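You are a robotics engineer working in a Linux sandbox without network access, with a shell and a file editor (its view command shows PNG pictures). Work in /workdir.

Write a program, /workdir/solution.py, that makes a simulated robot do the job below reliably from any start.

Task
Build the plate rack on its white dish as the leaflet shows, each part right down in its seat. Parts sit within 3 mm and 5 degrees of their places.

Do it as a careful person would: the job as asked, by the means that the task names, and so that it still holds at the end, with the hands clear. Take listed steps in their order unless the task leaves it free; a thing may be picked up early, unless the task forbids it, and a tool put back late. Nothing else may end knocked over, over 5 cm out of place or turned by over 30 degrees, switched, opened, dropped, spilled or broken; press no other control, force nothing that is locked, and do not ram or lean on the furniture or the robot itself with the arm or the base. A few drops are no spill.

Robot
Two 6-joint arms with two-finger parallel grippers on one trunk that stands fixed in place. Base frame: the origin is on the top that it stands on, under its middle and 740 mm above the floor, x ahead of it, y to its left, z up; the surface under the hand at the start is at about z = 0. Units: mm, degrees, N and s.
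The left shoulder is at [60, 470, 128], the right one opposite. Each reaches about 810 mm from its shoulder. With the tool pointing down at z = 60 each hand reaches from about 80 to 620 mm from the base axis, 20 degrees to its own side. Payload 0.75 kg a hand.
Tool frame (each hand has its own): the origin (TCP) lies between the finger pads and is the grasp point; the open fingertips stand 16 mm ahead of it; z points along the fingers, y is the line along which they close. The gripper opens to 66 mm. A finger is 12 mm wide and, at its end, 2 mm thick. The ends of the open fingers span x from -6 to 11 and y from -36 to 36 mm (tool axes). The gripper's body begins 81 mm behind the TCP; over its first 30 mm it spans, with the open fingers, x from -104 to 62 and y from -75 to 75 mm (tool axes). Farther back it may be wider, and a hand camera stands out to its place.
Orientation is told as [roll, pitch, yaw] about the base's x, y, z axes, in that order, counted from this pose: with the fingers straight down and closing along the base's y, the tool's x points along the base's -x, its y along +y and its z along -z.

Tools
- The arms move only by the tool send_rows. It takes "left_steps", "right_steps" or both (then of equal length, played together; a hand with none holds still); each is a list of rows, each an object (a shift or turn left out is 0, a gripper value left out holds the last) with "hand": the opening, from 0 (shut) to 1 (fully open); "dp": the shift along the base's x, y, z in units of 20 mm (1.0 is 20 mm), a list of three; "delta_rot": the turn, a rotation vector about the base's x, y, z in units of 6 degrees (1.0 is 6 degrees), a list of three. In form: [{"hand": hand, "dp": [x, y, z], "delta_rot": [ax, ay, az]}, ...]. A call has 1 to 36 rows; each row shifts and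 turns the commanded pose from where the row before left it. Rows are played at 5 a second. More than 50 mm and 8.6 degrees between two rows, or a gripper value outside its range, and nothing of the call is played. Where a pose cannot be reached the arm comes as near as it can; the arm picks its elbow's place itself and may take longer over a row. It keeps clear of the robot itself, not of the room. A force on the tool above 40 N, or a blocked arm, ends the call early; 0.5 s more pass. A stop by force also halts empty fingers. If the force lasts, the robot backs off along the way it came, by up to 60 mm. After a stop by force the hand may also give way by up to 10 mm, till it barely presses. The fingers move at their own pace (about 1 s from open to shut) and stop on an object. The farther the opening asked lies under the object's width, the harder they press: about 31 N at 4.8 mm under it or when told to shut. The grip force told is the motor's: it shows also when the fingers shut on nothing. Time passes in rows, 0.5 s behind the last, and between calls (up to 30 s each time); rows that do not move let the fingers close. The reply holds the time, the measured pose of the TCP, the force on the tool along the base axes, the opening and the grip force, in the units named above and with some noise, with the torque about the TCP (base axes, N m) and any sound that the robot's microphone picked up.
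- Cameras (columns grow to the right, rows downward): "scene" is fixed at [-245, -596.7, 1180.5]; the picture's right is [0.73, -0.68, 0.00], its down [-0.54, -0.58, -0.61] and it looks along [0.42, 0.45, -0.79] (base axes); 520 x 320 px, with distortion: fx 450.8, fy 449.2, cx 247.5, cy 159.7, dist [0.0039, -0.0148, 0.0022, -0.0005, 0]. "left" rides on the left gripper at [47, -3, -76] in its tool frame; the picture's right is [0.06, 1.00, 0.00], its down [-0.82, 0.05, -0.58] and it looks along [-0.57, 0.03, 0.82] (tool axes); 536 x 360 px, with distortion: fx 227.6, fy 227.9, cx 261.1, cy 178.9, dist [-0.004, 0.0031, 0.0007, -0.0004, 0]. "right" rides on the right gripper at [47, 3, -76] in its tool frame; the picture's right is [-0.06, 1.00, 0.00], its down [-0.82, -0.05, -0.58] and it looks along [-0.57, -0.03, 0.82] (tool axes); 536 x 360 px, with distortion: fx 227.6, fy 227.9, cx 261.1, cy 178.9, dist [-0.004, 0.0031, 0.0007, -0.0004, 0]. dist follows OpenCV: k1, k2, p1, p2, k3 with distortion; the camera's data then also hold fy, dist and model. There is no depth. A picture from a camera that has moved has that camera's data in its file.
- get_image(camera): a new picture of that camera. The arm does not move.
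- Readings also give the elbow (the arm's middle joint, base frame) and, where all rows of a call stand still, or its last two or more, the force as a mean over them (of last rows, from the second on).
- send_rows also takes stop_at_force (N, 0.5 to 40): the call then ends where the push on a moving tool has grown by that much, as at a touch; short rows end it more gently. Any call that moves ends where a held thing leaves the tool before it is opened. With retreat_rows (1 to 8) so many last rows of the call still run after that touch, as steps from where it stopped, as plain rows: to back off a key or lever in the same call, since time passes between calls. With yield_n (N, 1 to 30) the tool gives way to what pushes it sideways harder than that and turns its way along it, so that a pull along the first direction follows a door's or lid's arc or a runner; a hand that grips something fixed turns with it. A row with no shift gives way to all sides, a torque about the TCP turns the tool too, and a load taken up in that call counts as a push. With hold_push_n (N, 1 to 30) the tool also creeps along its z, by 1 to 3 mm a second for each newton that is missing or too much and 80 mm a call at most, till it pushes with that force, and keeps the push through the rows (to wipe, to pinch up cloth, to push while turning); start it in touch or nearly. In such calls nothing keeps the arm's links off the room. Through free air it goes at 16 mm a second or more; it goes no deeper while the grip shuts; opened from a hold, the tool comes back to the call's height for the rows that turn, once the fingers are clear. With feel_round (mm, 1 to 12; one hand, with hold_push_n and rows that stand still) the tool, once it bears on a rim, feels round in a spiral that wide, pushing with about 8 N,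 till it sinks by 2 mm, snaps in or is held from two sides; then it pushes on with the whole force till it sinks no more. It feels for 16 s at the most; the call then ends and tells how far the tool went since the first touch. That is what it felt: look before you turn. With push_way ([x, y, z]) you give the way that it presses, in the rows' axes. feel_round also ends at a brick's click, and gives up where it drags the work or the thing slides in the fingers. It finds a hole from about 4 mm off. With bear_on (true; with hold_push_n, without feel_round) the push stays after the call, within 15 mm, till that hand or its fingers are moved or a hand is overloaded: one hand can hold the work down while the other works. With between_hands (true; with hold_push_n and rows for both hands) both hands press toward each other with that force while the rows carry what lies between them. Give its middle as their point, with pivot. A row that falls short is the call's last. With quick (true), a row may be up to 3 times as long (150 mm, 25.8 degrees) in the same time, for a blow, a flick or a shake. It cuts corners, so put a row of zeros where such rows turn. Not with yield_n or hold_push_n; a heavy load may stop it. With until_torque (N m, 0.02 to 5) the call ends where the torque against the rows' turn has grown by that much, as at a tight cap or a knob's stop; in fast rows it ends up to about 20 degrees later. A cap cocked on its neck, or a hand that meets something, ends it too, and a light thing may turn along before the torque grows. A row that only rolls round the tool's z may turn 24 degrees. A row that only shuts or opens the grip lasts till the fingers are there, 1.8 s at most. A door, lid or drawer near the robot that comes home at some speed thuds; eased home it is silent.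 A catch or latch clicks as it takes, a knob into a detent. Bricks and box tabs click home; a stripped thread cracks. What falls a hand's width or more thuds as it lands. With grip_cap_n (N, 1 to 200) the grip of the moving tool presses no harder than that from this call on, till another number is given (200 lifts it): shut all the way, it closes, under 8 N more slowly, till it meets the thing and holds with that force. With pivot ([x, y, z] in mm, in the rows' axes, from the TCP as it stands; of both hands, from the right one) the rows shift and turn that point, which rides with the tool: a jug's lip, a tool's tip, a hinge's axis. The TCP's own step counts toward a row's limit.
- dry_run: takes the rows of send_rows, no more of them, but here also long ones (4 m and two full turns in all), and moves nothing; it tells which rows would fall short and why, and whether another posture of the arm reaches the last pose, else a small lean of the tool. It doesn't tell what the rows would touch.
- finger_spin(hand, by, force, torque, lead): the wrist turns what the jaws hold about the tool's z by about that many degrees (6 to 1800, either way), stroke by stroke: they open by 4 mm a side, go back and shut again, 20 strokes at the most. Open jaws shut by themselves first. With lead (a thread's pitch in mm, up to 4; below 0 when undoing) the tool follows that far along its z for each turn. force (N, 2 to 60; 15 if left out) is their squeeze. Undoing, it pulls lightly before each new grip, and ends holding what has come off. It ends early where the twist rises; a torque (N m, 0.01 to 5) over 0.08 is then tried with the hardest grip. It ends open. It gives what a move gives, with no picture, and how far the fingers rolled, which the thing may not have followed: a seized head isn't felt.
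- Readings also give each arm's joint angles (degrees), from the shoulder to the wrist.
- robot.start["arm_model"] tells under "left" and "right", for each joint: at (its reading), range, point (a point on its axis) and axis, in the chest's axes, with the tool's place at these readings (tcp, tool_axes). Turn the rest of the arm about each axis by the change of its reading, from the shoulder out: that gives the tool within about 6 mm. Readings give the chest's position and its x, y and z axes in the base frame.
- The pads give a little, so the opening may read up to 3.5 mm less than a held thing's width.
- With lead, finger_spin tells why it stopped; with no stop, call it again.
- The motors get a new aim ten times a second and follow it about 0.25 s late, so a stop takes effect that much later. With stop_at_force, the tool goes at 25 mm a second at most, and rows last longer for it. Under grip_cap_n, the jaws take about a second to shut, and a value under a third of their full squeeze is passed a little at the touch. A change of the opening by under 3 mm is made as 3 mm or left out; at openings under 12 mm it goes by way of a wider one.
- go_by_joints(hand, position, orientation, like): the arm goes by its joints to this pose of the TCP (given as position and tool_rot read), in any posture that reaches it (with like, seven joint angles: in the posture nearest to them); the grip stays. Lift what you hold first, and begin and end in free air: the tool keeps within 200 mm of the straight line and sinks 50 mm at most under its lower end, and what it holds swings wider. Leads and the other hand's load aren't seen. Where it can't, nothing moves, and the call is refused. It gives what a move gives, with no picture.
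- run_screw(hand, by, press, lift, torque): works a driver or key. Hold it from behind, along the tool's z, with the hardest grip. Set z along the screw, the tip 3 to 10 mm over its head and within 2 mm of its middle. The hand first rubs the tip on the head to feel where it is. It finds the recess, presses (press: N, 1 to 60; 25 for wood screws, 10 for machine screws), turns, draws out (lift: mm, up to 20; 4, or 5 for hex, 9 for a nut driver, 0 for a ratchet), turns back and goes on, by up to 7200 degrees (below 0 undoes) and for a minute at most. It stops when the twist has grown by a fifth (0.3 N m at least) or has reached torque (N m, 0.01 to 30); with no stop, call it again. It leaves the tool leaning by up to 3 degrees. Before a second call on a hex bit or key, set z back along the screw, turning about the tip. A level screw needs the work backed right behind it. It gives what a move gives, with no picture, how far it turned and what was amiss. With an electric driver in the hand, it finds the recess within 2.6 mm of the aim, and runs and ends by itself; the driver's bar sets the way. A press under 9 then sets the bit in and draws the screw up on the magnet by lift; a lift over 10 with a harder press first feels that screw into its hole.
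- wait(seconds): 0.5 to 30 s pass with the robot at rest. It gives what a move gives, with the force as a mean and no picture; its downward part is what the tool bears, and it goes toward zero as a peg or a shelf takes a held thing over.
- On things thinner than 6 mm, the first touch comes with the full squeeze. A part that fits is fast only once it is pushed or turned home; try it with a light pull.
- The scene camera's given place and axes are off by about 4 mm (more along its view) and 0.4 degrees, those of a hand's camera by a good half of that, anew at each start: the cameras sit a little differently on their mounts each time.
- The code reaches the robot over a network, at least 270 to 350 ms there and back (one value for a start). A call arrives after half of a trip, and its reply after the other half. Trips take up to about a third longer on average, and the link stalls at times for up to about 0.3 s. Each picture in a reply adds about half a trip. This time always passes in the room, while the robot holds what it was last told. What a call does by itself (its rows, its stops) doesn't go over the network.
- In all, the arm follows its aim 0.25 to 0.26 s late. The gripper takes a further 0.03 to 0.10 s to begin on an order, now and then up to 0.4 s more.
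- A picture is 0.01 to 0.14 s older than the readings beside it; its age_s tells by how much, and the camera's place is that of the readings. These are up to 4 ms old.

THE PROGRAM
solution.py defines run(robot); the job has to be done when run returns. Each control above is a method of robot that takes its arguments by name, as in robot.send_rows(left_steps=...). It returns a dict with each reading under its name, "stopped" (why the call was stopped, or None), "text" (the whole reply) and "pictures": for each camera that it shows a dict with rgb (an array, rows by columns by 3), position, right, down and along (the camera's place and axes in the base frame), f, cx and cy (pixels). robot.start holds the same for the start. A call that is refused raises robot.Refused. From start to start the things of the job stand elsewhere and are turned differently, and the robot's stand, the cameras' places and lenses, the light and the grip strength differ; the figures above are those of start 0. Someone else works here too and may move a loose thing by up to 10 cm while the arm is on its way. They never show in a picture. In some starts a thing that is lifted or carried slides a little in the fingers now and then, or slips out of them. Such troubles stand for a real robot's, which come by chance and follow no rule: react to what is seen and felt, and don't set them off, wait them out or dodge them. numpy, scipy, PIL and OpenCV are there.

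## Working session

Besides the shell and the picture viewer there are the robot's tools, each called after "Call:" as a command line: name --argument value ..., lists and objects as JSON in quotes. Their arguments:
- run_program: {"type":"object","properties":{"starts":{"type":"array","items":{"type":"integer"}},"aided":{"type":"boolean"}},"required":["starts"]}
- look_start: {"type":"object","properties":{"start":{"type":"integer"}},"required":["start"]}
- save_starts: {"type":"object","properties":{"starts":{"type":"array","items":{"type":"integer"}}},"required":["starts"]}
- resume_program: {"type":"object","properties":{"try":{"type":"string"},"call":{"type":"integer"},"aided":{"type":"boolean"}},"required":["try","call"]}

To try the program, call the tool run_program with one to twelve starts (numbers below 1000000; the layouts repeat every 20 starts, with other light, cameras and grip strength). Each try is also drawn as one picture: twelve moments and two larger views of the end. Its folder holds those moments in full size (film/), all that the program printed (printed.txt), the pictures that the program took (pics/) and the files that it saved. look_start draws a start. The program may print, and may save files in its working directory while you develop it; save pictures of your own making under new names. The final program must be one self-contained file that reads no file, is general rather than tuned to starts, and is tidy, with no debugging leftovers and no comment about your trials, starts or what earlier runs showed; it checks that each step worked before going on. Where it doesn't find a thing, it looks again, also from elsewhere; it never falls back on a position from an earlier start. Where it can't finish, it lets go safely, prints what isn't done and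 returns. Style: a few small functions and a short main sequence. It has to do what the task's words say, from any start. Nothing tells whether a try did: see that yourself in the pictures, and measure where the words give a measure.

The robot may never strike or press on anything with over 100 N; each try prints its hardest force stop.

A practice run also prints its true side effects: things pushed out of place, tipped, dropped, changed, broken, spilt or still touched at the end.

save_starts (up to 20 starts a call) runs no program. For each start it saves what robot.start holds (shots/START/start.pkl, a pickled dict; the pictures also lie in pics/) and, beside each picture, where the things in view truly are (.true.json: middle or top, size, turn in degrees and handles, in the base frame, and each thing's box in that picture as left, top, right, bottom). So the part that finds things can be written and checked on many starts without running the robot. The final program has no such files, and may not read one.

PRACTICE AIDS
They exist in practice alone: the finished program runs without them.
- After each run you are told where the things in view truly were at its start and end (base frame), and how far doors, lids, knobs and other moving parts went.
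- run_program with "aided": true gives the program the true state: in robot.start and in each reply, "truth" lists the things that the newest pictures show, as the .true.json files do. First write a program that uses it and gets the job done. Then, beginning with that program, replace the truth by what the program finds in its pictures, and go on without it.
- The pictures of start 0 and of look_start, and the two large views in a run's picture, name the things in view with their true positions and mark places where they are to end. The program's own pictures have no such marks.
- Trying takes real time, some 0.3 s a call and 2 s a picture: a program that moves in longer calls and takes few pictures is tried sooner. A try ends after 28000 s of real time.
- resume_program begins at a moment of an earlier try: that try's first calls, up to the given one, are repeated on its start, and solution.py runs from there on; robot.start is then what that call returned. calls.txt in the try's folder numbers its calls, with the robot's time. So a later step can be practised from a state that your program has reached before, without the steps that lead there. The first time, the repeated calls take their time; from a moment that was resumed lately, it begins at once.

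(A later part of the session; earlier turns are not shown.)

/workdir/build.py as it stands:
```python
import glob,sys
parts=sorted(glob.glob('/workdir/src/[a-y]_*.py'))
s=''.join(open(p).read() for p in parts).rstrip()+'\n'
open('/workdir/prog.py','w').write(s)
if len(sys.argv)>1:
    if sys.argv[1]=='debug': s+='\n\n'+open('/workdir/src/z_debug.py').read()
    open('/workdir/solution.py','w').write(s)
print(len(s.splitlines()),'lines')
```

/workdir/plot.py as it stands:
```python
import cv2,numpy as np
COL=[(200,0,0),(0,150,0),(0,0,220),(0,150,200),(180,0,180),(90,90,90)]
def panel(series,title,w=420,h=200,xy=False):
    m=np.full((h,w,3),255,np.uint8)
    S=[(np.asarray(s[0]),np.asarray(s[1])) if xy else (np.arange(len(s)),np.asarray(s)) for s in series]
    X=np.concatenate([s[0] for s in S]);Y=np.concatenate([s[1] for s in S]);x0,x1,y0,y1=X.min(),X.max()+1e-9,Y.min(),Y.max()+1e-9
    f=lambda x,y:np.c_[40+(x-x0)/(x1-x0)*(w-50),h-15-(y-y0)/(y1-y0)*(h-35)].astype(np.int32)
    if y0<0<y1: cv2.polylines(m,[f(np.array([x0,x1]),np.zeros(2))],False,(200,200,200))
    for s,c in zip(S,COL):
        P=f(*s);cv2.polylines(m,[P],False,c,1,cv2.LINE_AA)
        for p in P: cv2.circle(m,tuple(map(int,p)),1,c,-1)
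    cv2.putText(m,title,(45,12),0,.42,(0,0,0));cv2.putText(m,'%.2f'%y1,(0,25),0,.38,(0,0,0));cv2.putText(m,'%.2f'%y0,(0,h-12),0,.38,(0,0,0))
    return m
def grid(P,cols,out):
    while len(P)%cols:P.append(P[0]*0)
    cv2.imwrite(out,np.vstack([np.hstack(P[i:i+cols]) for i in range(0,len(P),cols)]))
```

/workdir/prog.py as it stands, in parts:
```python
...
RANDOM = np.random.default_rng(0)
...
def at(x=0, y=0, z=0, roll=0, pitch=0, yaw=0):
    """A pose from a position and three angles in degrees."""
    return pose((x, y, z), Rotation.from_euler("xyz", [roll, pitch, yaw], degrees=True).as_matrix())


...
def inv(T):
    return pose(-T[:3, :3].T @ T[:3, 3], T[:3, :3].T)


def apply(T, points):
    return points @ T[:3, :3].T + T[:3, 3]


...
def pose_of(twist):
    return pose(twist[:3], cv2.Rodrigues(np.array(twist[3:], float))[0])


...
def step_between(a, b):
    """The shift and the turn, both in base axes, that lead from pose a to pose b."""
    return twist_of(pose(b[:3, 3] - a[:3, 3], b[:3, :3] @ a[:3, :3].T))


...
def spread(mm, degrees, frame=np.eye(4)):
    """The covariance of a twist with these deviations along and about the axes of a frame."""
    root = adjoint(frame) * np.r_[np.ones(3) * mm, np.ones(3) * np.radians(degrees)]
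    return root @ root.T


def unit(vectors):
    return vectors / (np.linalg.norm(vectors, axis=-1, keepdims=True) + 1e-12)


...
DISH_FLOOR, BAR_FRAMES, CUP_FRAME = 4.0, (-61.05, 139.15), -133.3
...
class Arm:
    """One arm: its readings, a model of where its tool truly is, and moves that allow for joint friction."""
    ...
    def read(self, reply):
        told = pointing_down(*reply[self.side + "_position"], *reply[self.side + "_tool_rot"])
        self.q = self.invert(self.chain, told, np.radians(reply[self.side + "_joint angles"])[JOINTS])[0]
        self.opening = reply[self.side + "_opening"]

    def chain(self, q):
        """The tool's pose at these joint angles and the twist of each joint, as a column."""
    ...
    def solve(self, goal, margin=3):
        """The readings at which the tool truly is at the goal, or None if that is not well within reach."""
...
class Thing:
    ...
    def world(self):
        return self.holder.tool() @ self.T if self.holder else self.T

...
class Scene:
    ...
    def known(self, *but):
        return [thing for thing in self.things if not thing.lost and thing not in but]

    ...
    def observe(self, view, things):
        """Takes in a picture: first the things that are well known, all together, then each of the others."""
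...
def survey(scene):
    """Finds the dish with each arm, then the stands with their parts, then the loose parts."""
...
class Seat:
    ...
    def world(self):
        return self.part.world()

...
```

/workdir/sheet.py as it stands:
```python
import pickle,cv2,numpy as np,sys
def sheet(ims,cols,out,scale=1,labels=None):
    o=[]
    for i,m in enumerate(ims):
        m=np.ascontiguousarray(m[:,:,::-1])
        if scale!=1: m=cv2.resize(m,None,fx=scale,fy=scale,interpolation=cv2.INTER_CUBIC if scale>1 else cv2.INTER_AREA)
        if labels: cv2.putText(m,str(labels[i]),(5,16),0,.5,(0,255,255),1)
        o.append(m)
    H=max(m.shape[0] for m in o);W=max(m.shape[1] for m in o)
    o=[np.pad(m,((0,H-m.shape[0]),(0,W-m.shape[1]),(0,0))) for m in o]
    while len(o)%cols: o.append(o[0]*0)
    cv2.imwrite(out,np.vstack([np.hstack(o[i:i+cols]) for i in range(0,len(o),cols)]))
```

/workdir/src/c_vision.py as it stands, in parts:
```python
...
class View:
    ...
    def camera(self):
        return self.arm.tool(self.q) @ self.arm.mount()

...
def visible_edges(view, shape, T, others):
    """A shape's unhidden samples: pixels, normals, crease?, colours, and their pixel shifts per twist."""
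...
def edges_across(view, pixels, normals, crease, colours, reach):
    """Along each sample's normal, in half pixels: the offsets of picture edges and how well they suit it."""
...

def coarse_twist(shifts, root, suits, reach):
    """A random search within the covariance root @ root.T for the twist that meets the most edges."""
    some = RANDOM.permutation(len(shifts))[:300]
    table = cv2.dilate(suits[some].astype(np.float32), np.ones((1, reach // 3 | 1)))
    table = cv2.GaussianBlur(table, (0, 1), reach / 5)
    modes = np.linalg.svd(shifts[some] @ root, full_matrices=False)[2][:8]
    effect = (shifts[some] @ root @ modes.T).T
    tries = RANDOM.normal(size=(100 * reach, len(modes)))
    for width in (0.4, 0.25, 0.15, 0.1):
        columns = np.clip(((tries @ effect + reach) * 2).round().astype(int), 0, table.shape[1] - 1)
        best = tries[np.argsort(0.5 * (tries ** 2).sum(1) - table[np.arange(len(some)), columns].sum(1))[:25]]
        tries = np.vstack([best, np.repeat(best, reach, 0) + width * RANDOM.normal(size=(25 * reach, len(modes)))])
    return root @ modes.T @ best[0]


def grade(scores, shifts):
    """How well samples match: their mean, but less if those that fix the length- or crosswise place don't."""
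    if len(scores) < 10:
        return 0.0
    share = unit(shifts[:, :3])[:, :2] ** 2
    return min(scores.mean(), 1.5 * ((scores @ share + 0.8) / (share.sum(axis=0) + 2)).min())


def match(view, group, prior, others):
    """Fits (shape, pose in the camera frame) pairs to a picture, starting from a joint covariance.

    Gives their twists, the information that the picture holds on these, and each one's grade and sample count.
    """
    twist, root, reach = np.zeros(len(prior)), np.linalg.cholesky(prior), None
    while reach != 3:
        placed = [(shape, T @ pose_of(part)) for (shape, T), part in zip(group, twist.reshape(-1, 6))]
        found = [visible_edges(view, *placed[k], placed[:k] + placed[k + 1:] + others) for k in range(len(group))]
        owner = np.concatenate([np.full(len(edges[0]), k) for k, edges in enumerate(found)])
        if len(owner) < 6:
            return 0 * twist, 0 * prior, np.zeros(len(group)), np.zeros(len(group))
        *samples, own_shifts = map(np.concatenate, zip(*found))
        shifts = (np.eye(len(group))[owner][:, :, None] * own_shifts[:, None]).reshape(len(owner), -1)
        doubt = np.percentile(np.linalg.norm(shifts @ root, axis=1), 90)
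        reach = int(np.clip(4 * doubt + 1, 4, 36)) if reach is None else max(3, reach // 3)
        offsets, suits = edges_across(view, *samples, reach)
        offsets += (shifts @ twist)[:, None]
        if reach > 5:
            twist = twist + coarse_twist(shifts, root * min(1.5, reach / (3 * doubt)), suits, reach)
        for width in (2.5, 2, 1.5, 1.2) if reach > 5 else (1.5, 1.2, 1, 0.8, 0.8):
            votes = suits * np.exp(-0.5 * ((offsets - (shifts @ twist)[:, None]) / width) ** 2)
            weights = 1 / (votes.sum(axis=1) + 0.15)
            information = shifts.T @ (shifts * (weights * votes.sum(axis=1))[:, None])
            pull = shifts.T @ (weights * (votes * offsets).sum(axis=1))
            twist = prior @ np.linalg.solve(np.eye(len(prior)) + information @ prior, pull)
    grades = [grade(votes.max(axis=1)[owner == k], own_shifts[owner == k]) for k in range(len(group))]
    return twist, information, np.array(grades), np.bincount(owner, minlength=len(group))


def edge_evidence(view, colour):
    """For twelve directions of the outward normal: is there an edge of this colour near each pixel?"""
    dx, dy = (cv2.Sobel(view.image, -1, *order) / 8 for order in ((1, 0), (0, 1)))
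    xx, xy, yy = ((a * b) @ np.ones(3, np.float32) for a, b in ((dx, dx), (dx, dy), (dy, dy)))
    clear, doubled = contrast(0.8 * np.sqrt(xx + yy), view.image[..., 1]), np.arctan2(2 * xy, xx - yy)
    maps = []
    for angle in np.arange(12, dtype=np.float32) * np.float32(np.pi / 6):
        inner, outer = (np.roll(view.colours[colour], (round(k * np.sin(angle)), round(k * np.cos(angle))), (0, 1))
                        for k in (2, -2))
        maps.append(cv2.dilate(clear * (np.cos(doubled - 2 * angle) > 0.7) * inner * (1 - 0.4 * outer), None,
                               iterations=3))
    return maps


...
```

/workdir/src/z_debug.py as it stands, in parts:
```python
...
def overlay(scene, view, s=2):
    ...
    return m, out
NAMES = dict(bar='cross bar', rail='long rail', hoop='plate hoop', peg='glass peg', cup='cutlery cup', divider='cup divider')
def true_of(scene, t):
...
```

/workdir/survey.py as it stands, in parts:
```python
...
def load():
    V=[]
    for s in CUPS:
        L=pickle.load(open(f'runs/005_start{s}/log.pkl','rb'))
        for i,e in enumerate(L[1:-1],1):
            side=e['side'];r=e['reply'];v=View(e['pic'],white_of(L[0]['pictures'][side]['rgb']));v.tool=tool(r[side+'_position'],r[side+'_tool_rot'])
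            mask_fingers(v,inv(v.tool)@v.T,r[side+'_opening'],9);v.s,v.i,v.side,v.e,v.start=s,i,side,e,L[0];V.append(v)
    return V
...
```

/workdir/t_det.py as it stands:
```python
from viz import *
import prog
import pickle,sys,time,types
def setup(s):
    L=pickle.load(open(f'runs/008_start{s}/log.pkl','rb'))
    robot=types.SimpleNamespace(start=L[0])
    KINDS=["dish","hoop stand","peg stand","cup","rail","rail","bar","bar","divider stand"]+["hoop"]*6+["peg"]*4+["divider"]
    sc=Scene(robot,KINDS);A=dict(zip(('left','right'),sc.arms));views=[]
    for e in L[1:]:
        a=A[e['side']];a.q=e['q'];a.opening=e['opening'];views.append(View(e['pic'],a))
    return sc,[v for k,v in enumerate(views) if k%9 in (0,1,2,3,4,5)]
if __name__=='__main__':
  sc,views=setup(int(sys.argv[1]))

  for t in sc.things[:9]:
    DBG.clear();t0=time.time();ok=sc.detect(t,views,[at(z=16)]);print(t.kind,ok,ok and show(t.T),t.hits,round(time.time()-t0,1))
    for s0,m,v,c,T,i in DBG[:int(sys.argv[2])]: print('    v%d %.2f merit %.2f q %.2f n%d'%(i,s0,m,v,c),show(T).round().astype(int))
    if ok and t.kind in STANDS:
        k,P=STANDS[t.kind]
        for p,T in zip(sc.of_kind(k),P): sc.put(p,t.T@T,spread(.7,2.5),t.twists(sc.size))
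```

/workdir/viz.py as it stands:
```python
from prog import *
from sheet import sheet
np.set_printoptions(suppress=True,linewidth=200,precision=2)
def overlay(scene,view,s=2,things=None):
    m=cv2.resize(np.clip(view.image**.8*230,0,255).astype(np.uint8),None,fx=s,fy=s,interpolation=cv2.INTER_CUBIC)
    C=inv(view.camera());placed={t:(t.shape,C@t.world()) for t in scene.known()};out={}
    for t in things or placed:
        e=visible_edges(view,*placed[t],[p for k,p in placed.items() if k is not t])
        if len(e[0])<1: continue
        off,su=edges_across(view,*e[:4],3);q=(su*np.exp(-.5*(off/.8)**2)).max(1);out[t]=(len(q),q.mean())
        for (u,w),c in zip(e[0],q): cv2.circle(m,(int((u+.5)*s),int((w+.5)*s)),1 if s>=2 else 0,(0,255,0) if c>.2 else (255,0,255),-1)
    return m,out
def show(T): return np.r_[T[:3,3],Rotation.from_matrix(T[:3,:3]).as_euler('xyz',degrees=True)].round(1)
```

View /workdir/v/a.png

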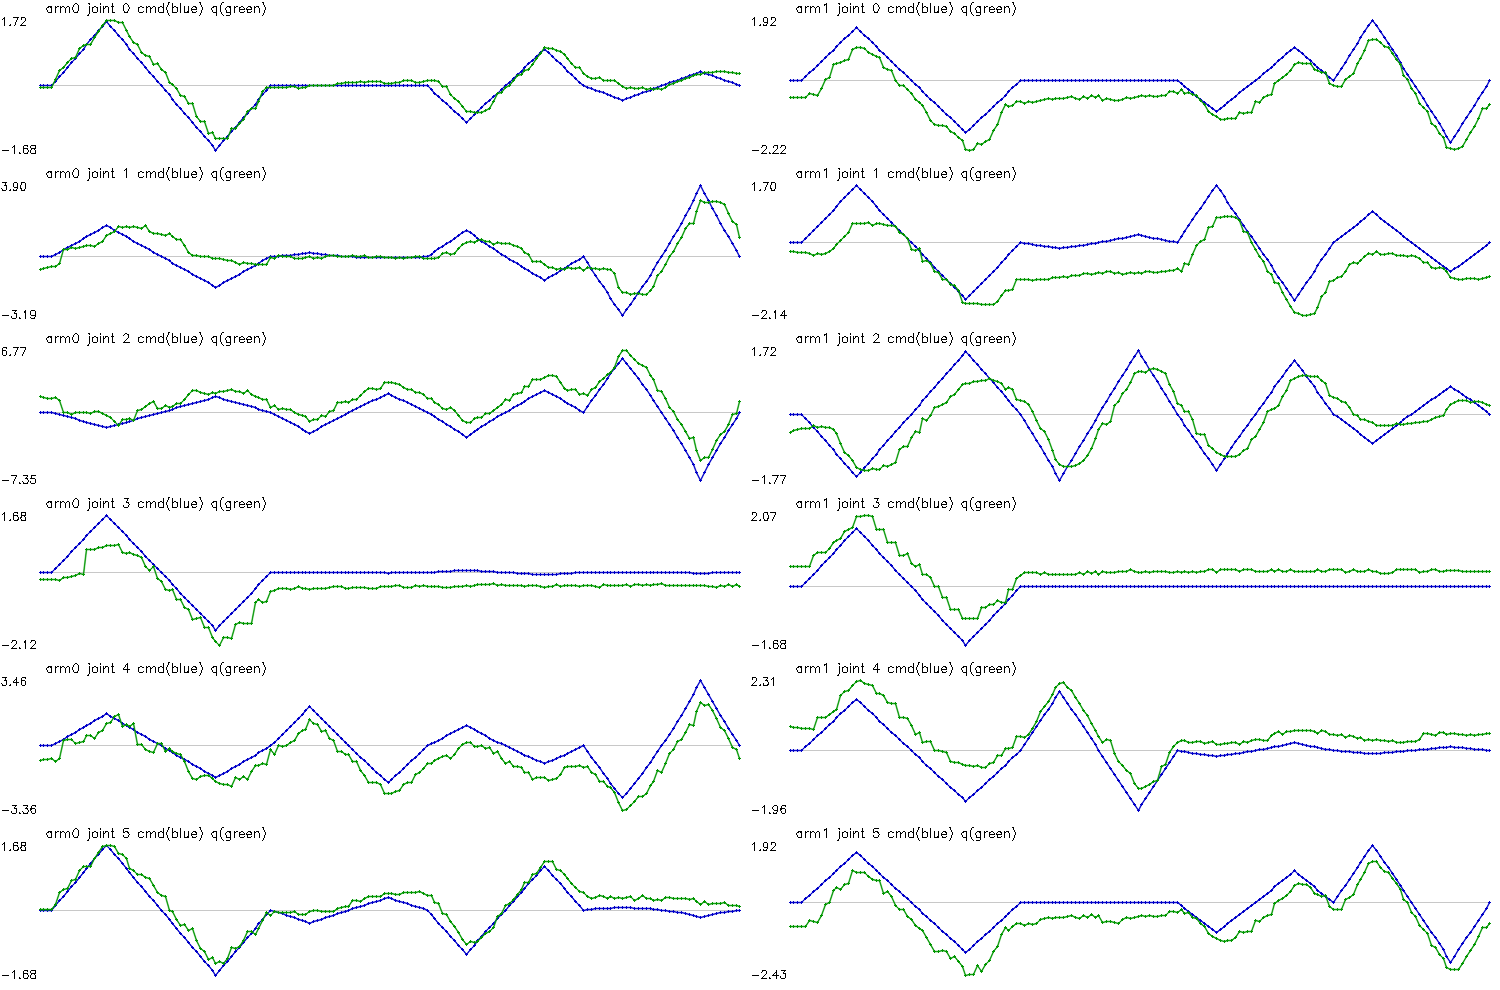

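```bash
cd /workdir && export OMP_NUM_THREADS=1 && cat > j4.py <<'E'
from viz import *
import pickle,sys,types
from plot import *
run=sys.argv[1];s=run.split('start')[1]
L,_=pickle.load(open(f'runs/{run}/log.pkl','rb'));P=[]
rb=types.SimpleNamespace(start=pickle.load(open(f'shots/{s}/start.pkl','rb')));A=[Arm(rb,k,None) for k in('left','right')]
def res(e,k):
    a=A[k];C=a.chain(np.radians(e[1][k][0]))[0];T=a.chain(np.radians(e[1][k][1]))[0]
    w=-np.radians(e[1][k][0][0]);r=unit(np.r_[(C[:3,3]-a.hinges[0])[:2],0]);B=np.array([r,np.cross([0,0,1],r),[0,0,1]])
    d=step_between(C,T);return np.r_[B@d[:3],np.degrees(B@d[3:])]
for name in('plain','d2','d4','d6','one'):
  for k in (0,1):
    D=np.array([res(e,k) for e in L if e[0]==name]);print(name,k,D.mean(0),D.std(0))
for j,n in enumerate('rad tan z rrad rtan rz'.split()):
  for k in (0,1):
    D=np.array([res(e,k) for e in L if e[0] in('zero','joint','z','x','y')]);P.append(panel([D[:,j]],'arm%d %s'%(k,n),750,165))
grid(P,2,'v/a.png')
E
python j4.py 012_start7; python j4.py 012_start3
```

```text
plain 0 [ -2.89   0.23 -11.92   0.3    1.33  -0.21] [1.23 0.79 2.63 0.14 0.25 0.19]
plain 1 [-0.9   0.85  1.    0.57 -0.    0.18] [1.37 0.63 1.88 0.06 0.52 0.17]
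d2 0 [-2.1  -0.5  -8.61  0.33  0.83 -0.22] [0.82 0.67 3.81 0.06 0.31 0.1 ]
d2 1 [-0.44 -0.53  2.35  0.45 -0.01  0.02] [0.7  0.44 0.46 0.07 0.15 0.1 ]
d4 0 [-2.03 -0.32 -6.93  0.29  0.78 -0.2 ] [0.47 0.79 2.44 0.08 0.27 0.12]
d4 1 [-1.04 -1.5   2.39  0.48 -0.04 -0.02] [0.68 0.21 0.45 0.07 0.12 0.13]
d6 0 [-2.82 -0.28 -7.86  0.33  0.97 -0.2 ] [0.55 0.72 2.16 0.06 0.18 0.1 ]
d6 1 [-0.9  -1.52  3.1   0.38 -0.04 -0.04] [0.53 0.29 0.88 0.06 0.17 0.17]
one 0 [-1.5   1.6   1.28  0.29 -0.09 -0.1 ] [0.71 0.59 1.71 0.09 0.27 0.08]
one 1 [ 0.29 -2.25  7.21  0.32 -0.95  0.06] [0.43 0.54 0.67 0.07 0.17 0.09]
plain 0 [ -2.03   0.1  -10.83   0.45   1.11  -0.09] [0.85 1.21 2.52 0.2  0.2  0.16]
plain 1 [-2.51  0.11  1.92  0.59  0.07  0.04] [1.53 1.03 1.67 0.14 0.46 0.19]
d2 0 [ -2.51  -0.76 -11.11   0.53   1.16  -0.2 ] [0.49 0.54 3.19 0.06 0.3  0.11]
d2 1 [-1.72 -0.97  2.68  0.55  0.04 -0.06] [0.49 0.44 0.46 0.07 0.06 0.13]
d4 0 [ -2.62  -0.31 -10.25   0.47   1.14  -0.11] [0.37 0.42 3.07 0.05 0.2  0.19]
d4 1 [-1.49 -1.84  3.65  0.49 -0.17  0.03] [0.27 0.55 0.76 0.04 0.15 0.15]
d6 0 [-2.88 -0.1  -7.85  0.48  0.95 -0.1 ] [0.46 0.72 2.56 0.06 0.2  0.15]
d6 1 [-2.46 -1.97  3.75  0.46 -0.08 -0.05] [0.59 0.26 0.7  0.08 0.13 0.14]
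one 0 [-1.48  1.23 -0.07  0.46 -0.02  0.04] [0.61 0.94 1.56 0.1  0.22 0.12]
one 1 [-0.57 -2.47  7.96  0.41 -1.07 -0.13] [0.51 0.51 0.36 0.07 0.12 0.1 ]
```

View /workdir/v/a.png

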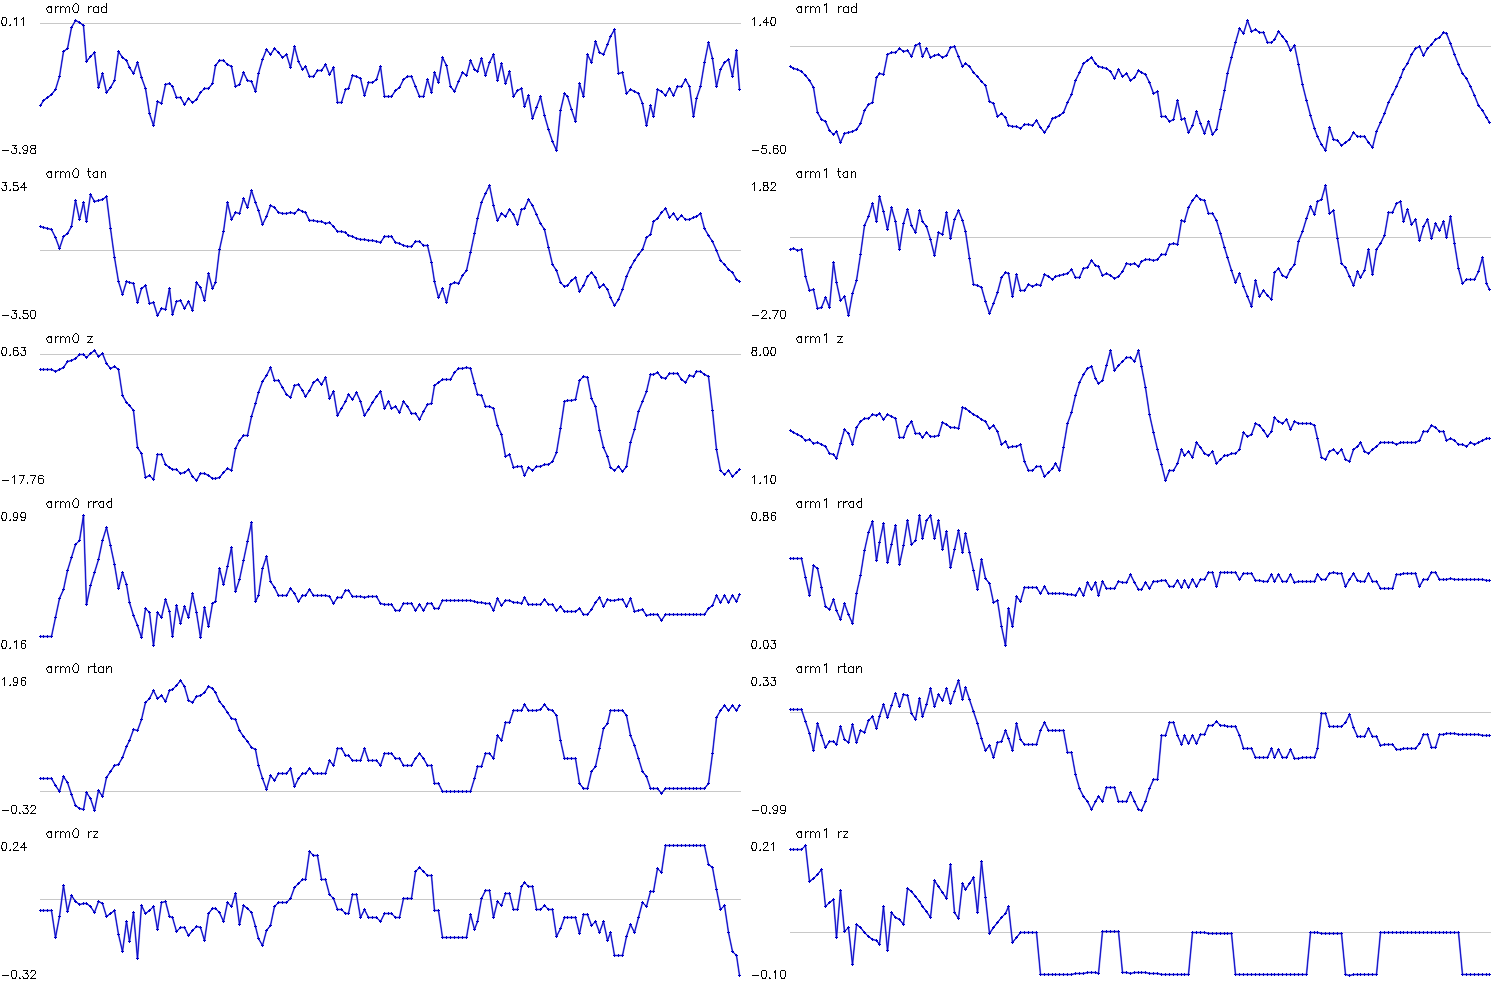

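```bash
cd /workdir && export OMP_NUM_THREADS=1
cat > t8.py <<'E'
from t_det import *
s=int(sys.argv[1]);_,views=setup(s);sc=pickle.load(open(f'v/sc{s}.pkl','rb'))
for v in views: v.arm=sc.arms[v.arm.side!='left']
ims=[]
for k in map(int,sys.argv[2:]):
    v=views[k];sc.observe(v,sc.known());ims.append(overlay(sc,v,3)[0][:700])
sheet(ims,1,'v/a.png')
E
python t8.py 7 0 3
```

```text
(no output)
```

View /workdir/v/a.png

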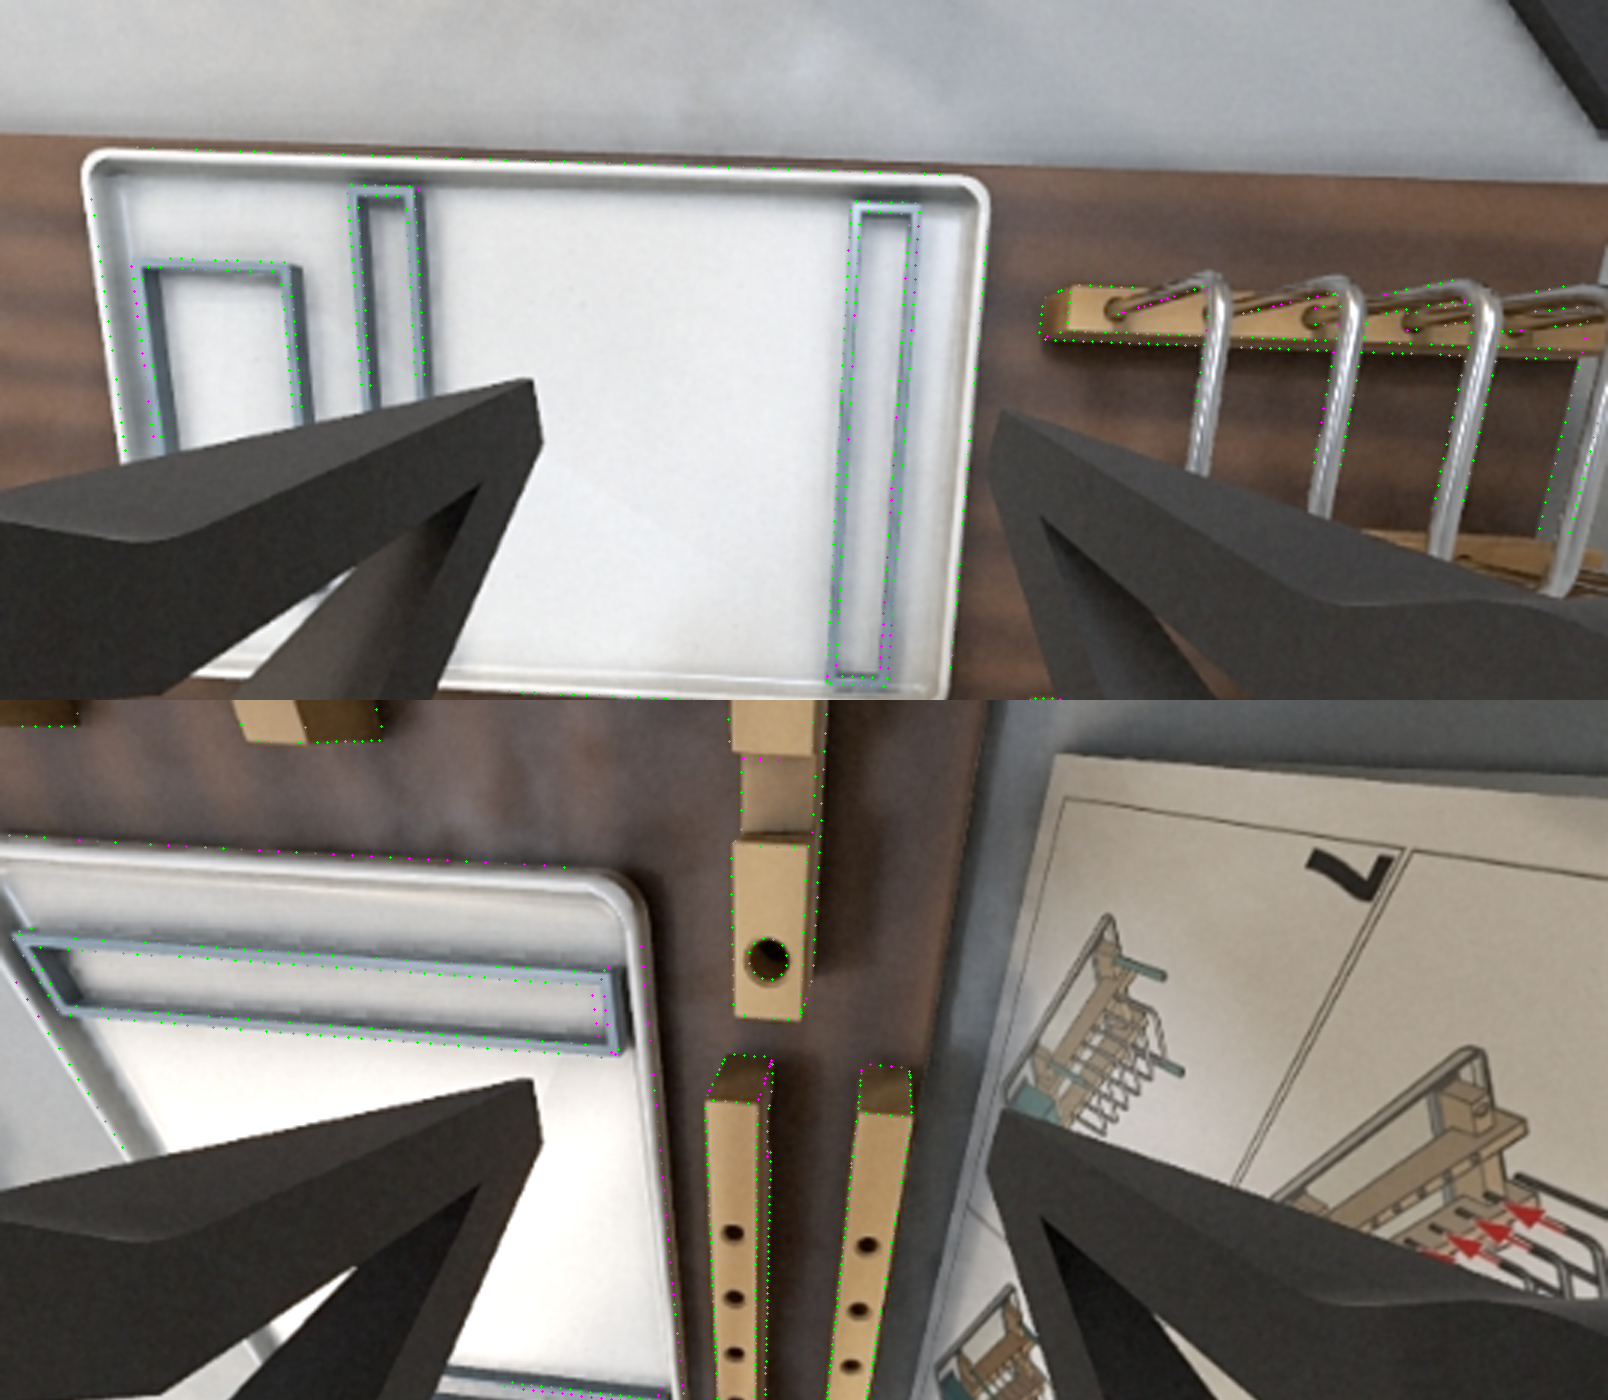

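```bash
cd /workdir && export OMP_NUM_THREADS=1 && cp -r src old/src_a && python - <<'E'
p='src/c_vision.py';s=open(p).read()
a=s.index('def coarse_twist');b=s.index('def grade');c=s.index('def match');d=s.index('def edge_evidence')
s=s[:a]+'''def met_edges(suits, moves, blur):
    """For each row of pixel moves, one for each sample: how many samples then lie on an edge that suits them."""
    table = cv2.GaussianBlur(cv2.dilate(suits.astype(np.float32), np.ones((1, int(2 * blur) | 1))), (0, 1), blur)
    columns = np.clip((2 * moves).round().astype(int) + table.shape[1] // 2, 0, table.shape[1] - 1)
    return table[np.arange(len(table)), columns].sum(axis=1)


def coarse_twist(shifts, root, suits, reach):
    """A random search within the covariance root @ root.T for the twist that meets the most edges."""
    some = RANDOM.permutation(len(shifts))[:300]
    modes = root @ np.linalg.svd(shifts[some] @ root, full_matrices=False)[2][:8].T
    tries = RANDOM.normal(size=(100 * reach, modes.shape[1]))
    for width in (0.4, 0.25, 0.15, 0.1):
        scores = met_edges(suits[some], tries @ (shifts[some] @ modes).T, reach / 5) - 0.5 * (tries ** 2).sum(axis=1)
        best = tries[np.argsort(-scores)[:25]]
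        tries = np.vstack([best, np.repeat(best, reach, 0) + width * RANDOM.normal(size=(25 * reach, len(best.T)))])
    return modes @ best[0]


def neighbouring_twist(twist, origin, prior, information, shifts, suits, reach):
    """The best twist along the ways that change each of its numbers at the least cost, to leave a wrong edge."""
    ways = np.linalg.inv(np.linalg.inv(prior) + information)
    ways /= np.percentile(np.abs(shifts @ ways), 98, axis=0) + 1e-9
    tries = twist + (np.arange(-reach, reach + 1)[:, None, None] * ways.T).reshape(-1, len(twist))
    scores = met_edges(suits, (tries - origin) @ shifts.T, 1.5)
    return tries[np.argmax(scores - 0.25 * (tries @ np.linalg.inv(prior) * tries).sum(axis=1))]


def fine_twist(twist, prior, shifts, offsets, suits, widths):
    """Draws the samples to the edges near them; gives the twist, the information on it and each sample's score."""
    for width in widths:
        votes = suits * np.exp(-0.5 * ((offsets - (shifts @ twist)[:, None]) / width) ** 2)
        weights = 1 / (votes.sum(axis=1) + 0.15)
        information = shifts.T @ (shifts * (weights * votes.sum(axis=1))[:, None])
        pull = shifts.T @ (weights * (votes * offsets).sum(axis=1))
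        twist = prior @ np.linalg.solve(np.eye(len(prior)) + information @ prior, pull)
    return twist, information, votes.max(axis=1)


'''+s[b:c]+'''def match(view, group, prior, others):
    """Fits (shape, pose in the camera frame) pairs to a picture, starting from a joint covariance.

    Gives their twists, the information that the picture holds on these, and each one's grade and sample count.
    """
    twist, root, reach = np.zeros(len(prior)), np.linalg.cholesky(prior), None
    while reach != 3:
        placed = [(shape, T @ pose_of(part)) for (shape, T), part in zip(group, twist.reshape(-1, 6))]
        found = [visible_edges(view, *placed[k], placed[:k] + placed[k + 1:] + others) for k in range(len(group))]
        owner = np.concatenate([np.full(len(edges[0]), k) for k, edges in enumerate(found)])
        if len(owner) < 6:
            return 0 * twist, 0 * prior, np.zeros(len(group)), np.zeros(len(group))
        *samples, own_shifts = map(np.concatenate, zip(*found))
        shifts = (np.eye(len(group))[owner][:, :, None] * own_shifts[:, None]).reshape(len(owner), -1)
        doubt = np.percentile(np.linalg.norm(shifts @ root, axis=1), 90)
        reach = int(np.clip(4 * doubt + 1, 12, 36)) if reach is None else 12 if reach > 12 else 3
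        (offsets, suits), origin = edges_across(view, *samples, reach), twist
        data = prior, shifts, offsets + (shifts @ origin)[:, None], suits
        if reach > 3:
            twist = twist + coarse_twist(shifts, root * min(1.5, reach / (3 * doubt)), suits, reach)
            twist, information, _ = fine_twist(twist, *data, (2.5, 2, 1.5))
            for _ in range(3):
                twist = neighbouring_twist(twist, origin, prior, information, shifts, suits, 10)
                twist, information, _ = fine_twist(twist, *data, (1.5, 1.2))
    twist, information, scores = fine_twist(twist, *data, (1.5, 1.2, 1, 0.8, 0.8))
    grades = [grade(scores[owner == k], own_shifts[owner == k]) for k in range(len(group))]
    return twist, information, np.array(grades), np.bincount(owner, minlength=len(group))


'''+s[d:]
open(p,'w').write(s)
E
cat > t5.py <<'E'
from t_det import *
import json,glob,os
NAMES = dict(bar='cross bar', rail='long rail', hoop='plate hoop', peg='glass peg', cup='cutlery cup', divider='cup divider')
def truth(s):
    return json.load(open(f'shots/{s}/pics/000_scene.true.json'))['things']
def errors(sc,s):
    tr=truth(s);D=at(305.6,-.7,16)@inv(sc.things[0].T);o={}
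    for t in sc.known():
        if t.kind in NAMES:
            c=apply(D@t.world(),t.shape.size*(0,0,.5));o.setdefault(t.kind,[]).append(min((c-x['centre'] for x in tr if x['name']==NAMES[t.kind]),key=np.linalg.norm))
    return ' '.join('%s %s'%(k,' '.join('%.1f,%.1f,%.1f'%tuple(e) for e in (v if k in('bar','rail') else [np.mean(v,0)])))+('(%.1f)'%np.abs(v-np.mean(v,0)).max() if len(v)>2 else '') for k,v in o.items())
_lp=prog.likely_poses
if __name__=='__main__':
  for s in map(int,sys.argv[1:]):
    sc,views=setup(s);it=iter(views);prog.view_from=lambda *a: next(it)
    fn=f'v/lp{s}.pkl';C=pickle.load(open(fn,'rb')) if os.path.exists(fn) else {};cnt={}
    def lp(view,shape,att,free,count=3):
        k=(views.index(view),len(shape.edges));cnt[k]=cnt.get(k,0)+1;k+=(cnt[k],)
        if k not in C: C[k]=[(a,inv(view.camera())@T) for a,T in _lp(view,shape,att,free,count)]
        return [(a,view.camera()@T) for a,T in C[k]]
    prog.likely_poses=lp
    t0=time.time();survey(sc);print('start',s,round(time.time()-t0),'lost',[t.kind for t in sc.things if t.lost],errors(sc,s),flush=True)
    pickle.dump(sc,open(f'v/sc{s}.pkl','wb'));pickle.dump(C,open(fn,'wb'))
E
python build.py; (python t5.py 7 0 10 > v/o1.txt 2>&1 & python t5.py 12 14 19 > v/o2.txt 2>&1; wait); cat v/o1.txt v/o2.txt
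```

```text
1164 lines
start 7 71 lost [] cup 1.5,-1.7,0.7 rail 2.9,-1.2,0.3 3.1,-1.0,0.5 bar 3.0,0.4,0.9 3.4,0.1,1.3 hoop 1.8,0.7,0.7(1.2) peg 2.1,-2.1,0.3(0.4) divider 0.8,-1.6,0.6
start 0 68 lost [] cup 0.1,-1.4,1.9 rail 2.5,-1.2,0.7 2.5,-1.0,0.7 bar 2.4,0.9,1.9 1.4,0.6,0.9 hoop 0.7,0.8,0.3(1.3) peg 1.6,-2.3,0.2(0.4) divider 0.1,-2.1,0.5
start 10 73 lost [] cup 1.0,-1.4,-0.2 rail 2.7,-1.0,0.6 3.0,-1.2,0.6 bar 1.8,1.0,1.1 2.3,0.8,0.9 hoop 0.8,1.1,0.5(1.6) peg 2.5,-2.0,0.1(0.4) divider 0.9,-1.9,0.5
start 12 69 lost [] cup 1.0,-2.0,1.0 rail 2.5,-1.7,1.4 2.6,-0.6,1.2 bar 2.1,0.9,0.8 2.0,1.5,0.2 hoop 1.1,0.9,0.1(1.5) peg 2.4,-1.9,0.2(0.4) divider 1.1,-2.0,0.7
start 14 69 lost ['bar'] cup 0.4,-1.7,1.2 rail 2.9,-0.9,0.3 2.6,-0.7,0.5 bar 1.9,0.4,1.2 hoop 0.6,0.3,0.4(1.8) peg 2.2,-2.2,0.1(0.4) divider 0.8,-2.0,0.7
start 19 71 lost [] cup -1.3,-0.8,0.2 rail 2.3,-1.2,0.8 2.7,-1.2,1.0 bar 2.9,0.3,1.2 3.5,-0.0,0.6 hoop 1.7,0.9,0.6(1.1) peg 0.6,-1.9,0.1(0.7) divider -1.2,-1.3,0.3
```

```bash
cd /workdir && export OMP_NUM_THREADS=1 && cat > t8.py <<'E'
from t_det import *
s=int(sys.argv[1]);_,views=setup(s);sc=pickle.load(open(f'v/sc{s}.pkl','rb'))
for v in views: v.arm=sc.arms[v.arm.side!='left']
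ims=[];d=sc.things[0]
for k in map(int,sys.argv[2:]):
    v=views[k];T0=d.T.copy()
    for i in range(2):
        tw,I,g,n=match(v,sc.placed(v,[d]),spread(3,1),sc.placed(v,sc.known(d)));d.T=d.T@pose_of(tw);print(k,tw*[1,1,1,57,57,57],g,n)
    ims.append(overlay(sc,v,3,[d])[0][:700]);d.T=T0
sheet(ims,1,'v/a.png')
E
python t8.py 7 3 9
```

```text
3 [-2.85 -0.64 -3.12 -0.46 -0.18 -0.03] [0.49] [409]
3 [-0.11 -0.09 -0.11 -0.04  0.04  0.01] [0.49] [409]
9 [-0.86 -0.2  -1.53 -0.06 -0.88 -0.22] [0.38] [296]
9 [ 0.1  -0.06  0.04 -0.05 -0.1  -0.01] [0.38] [295]
```

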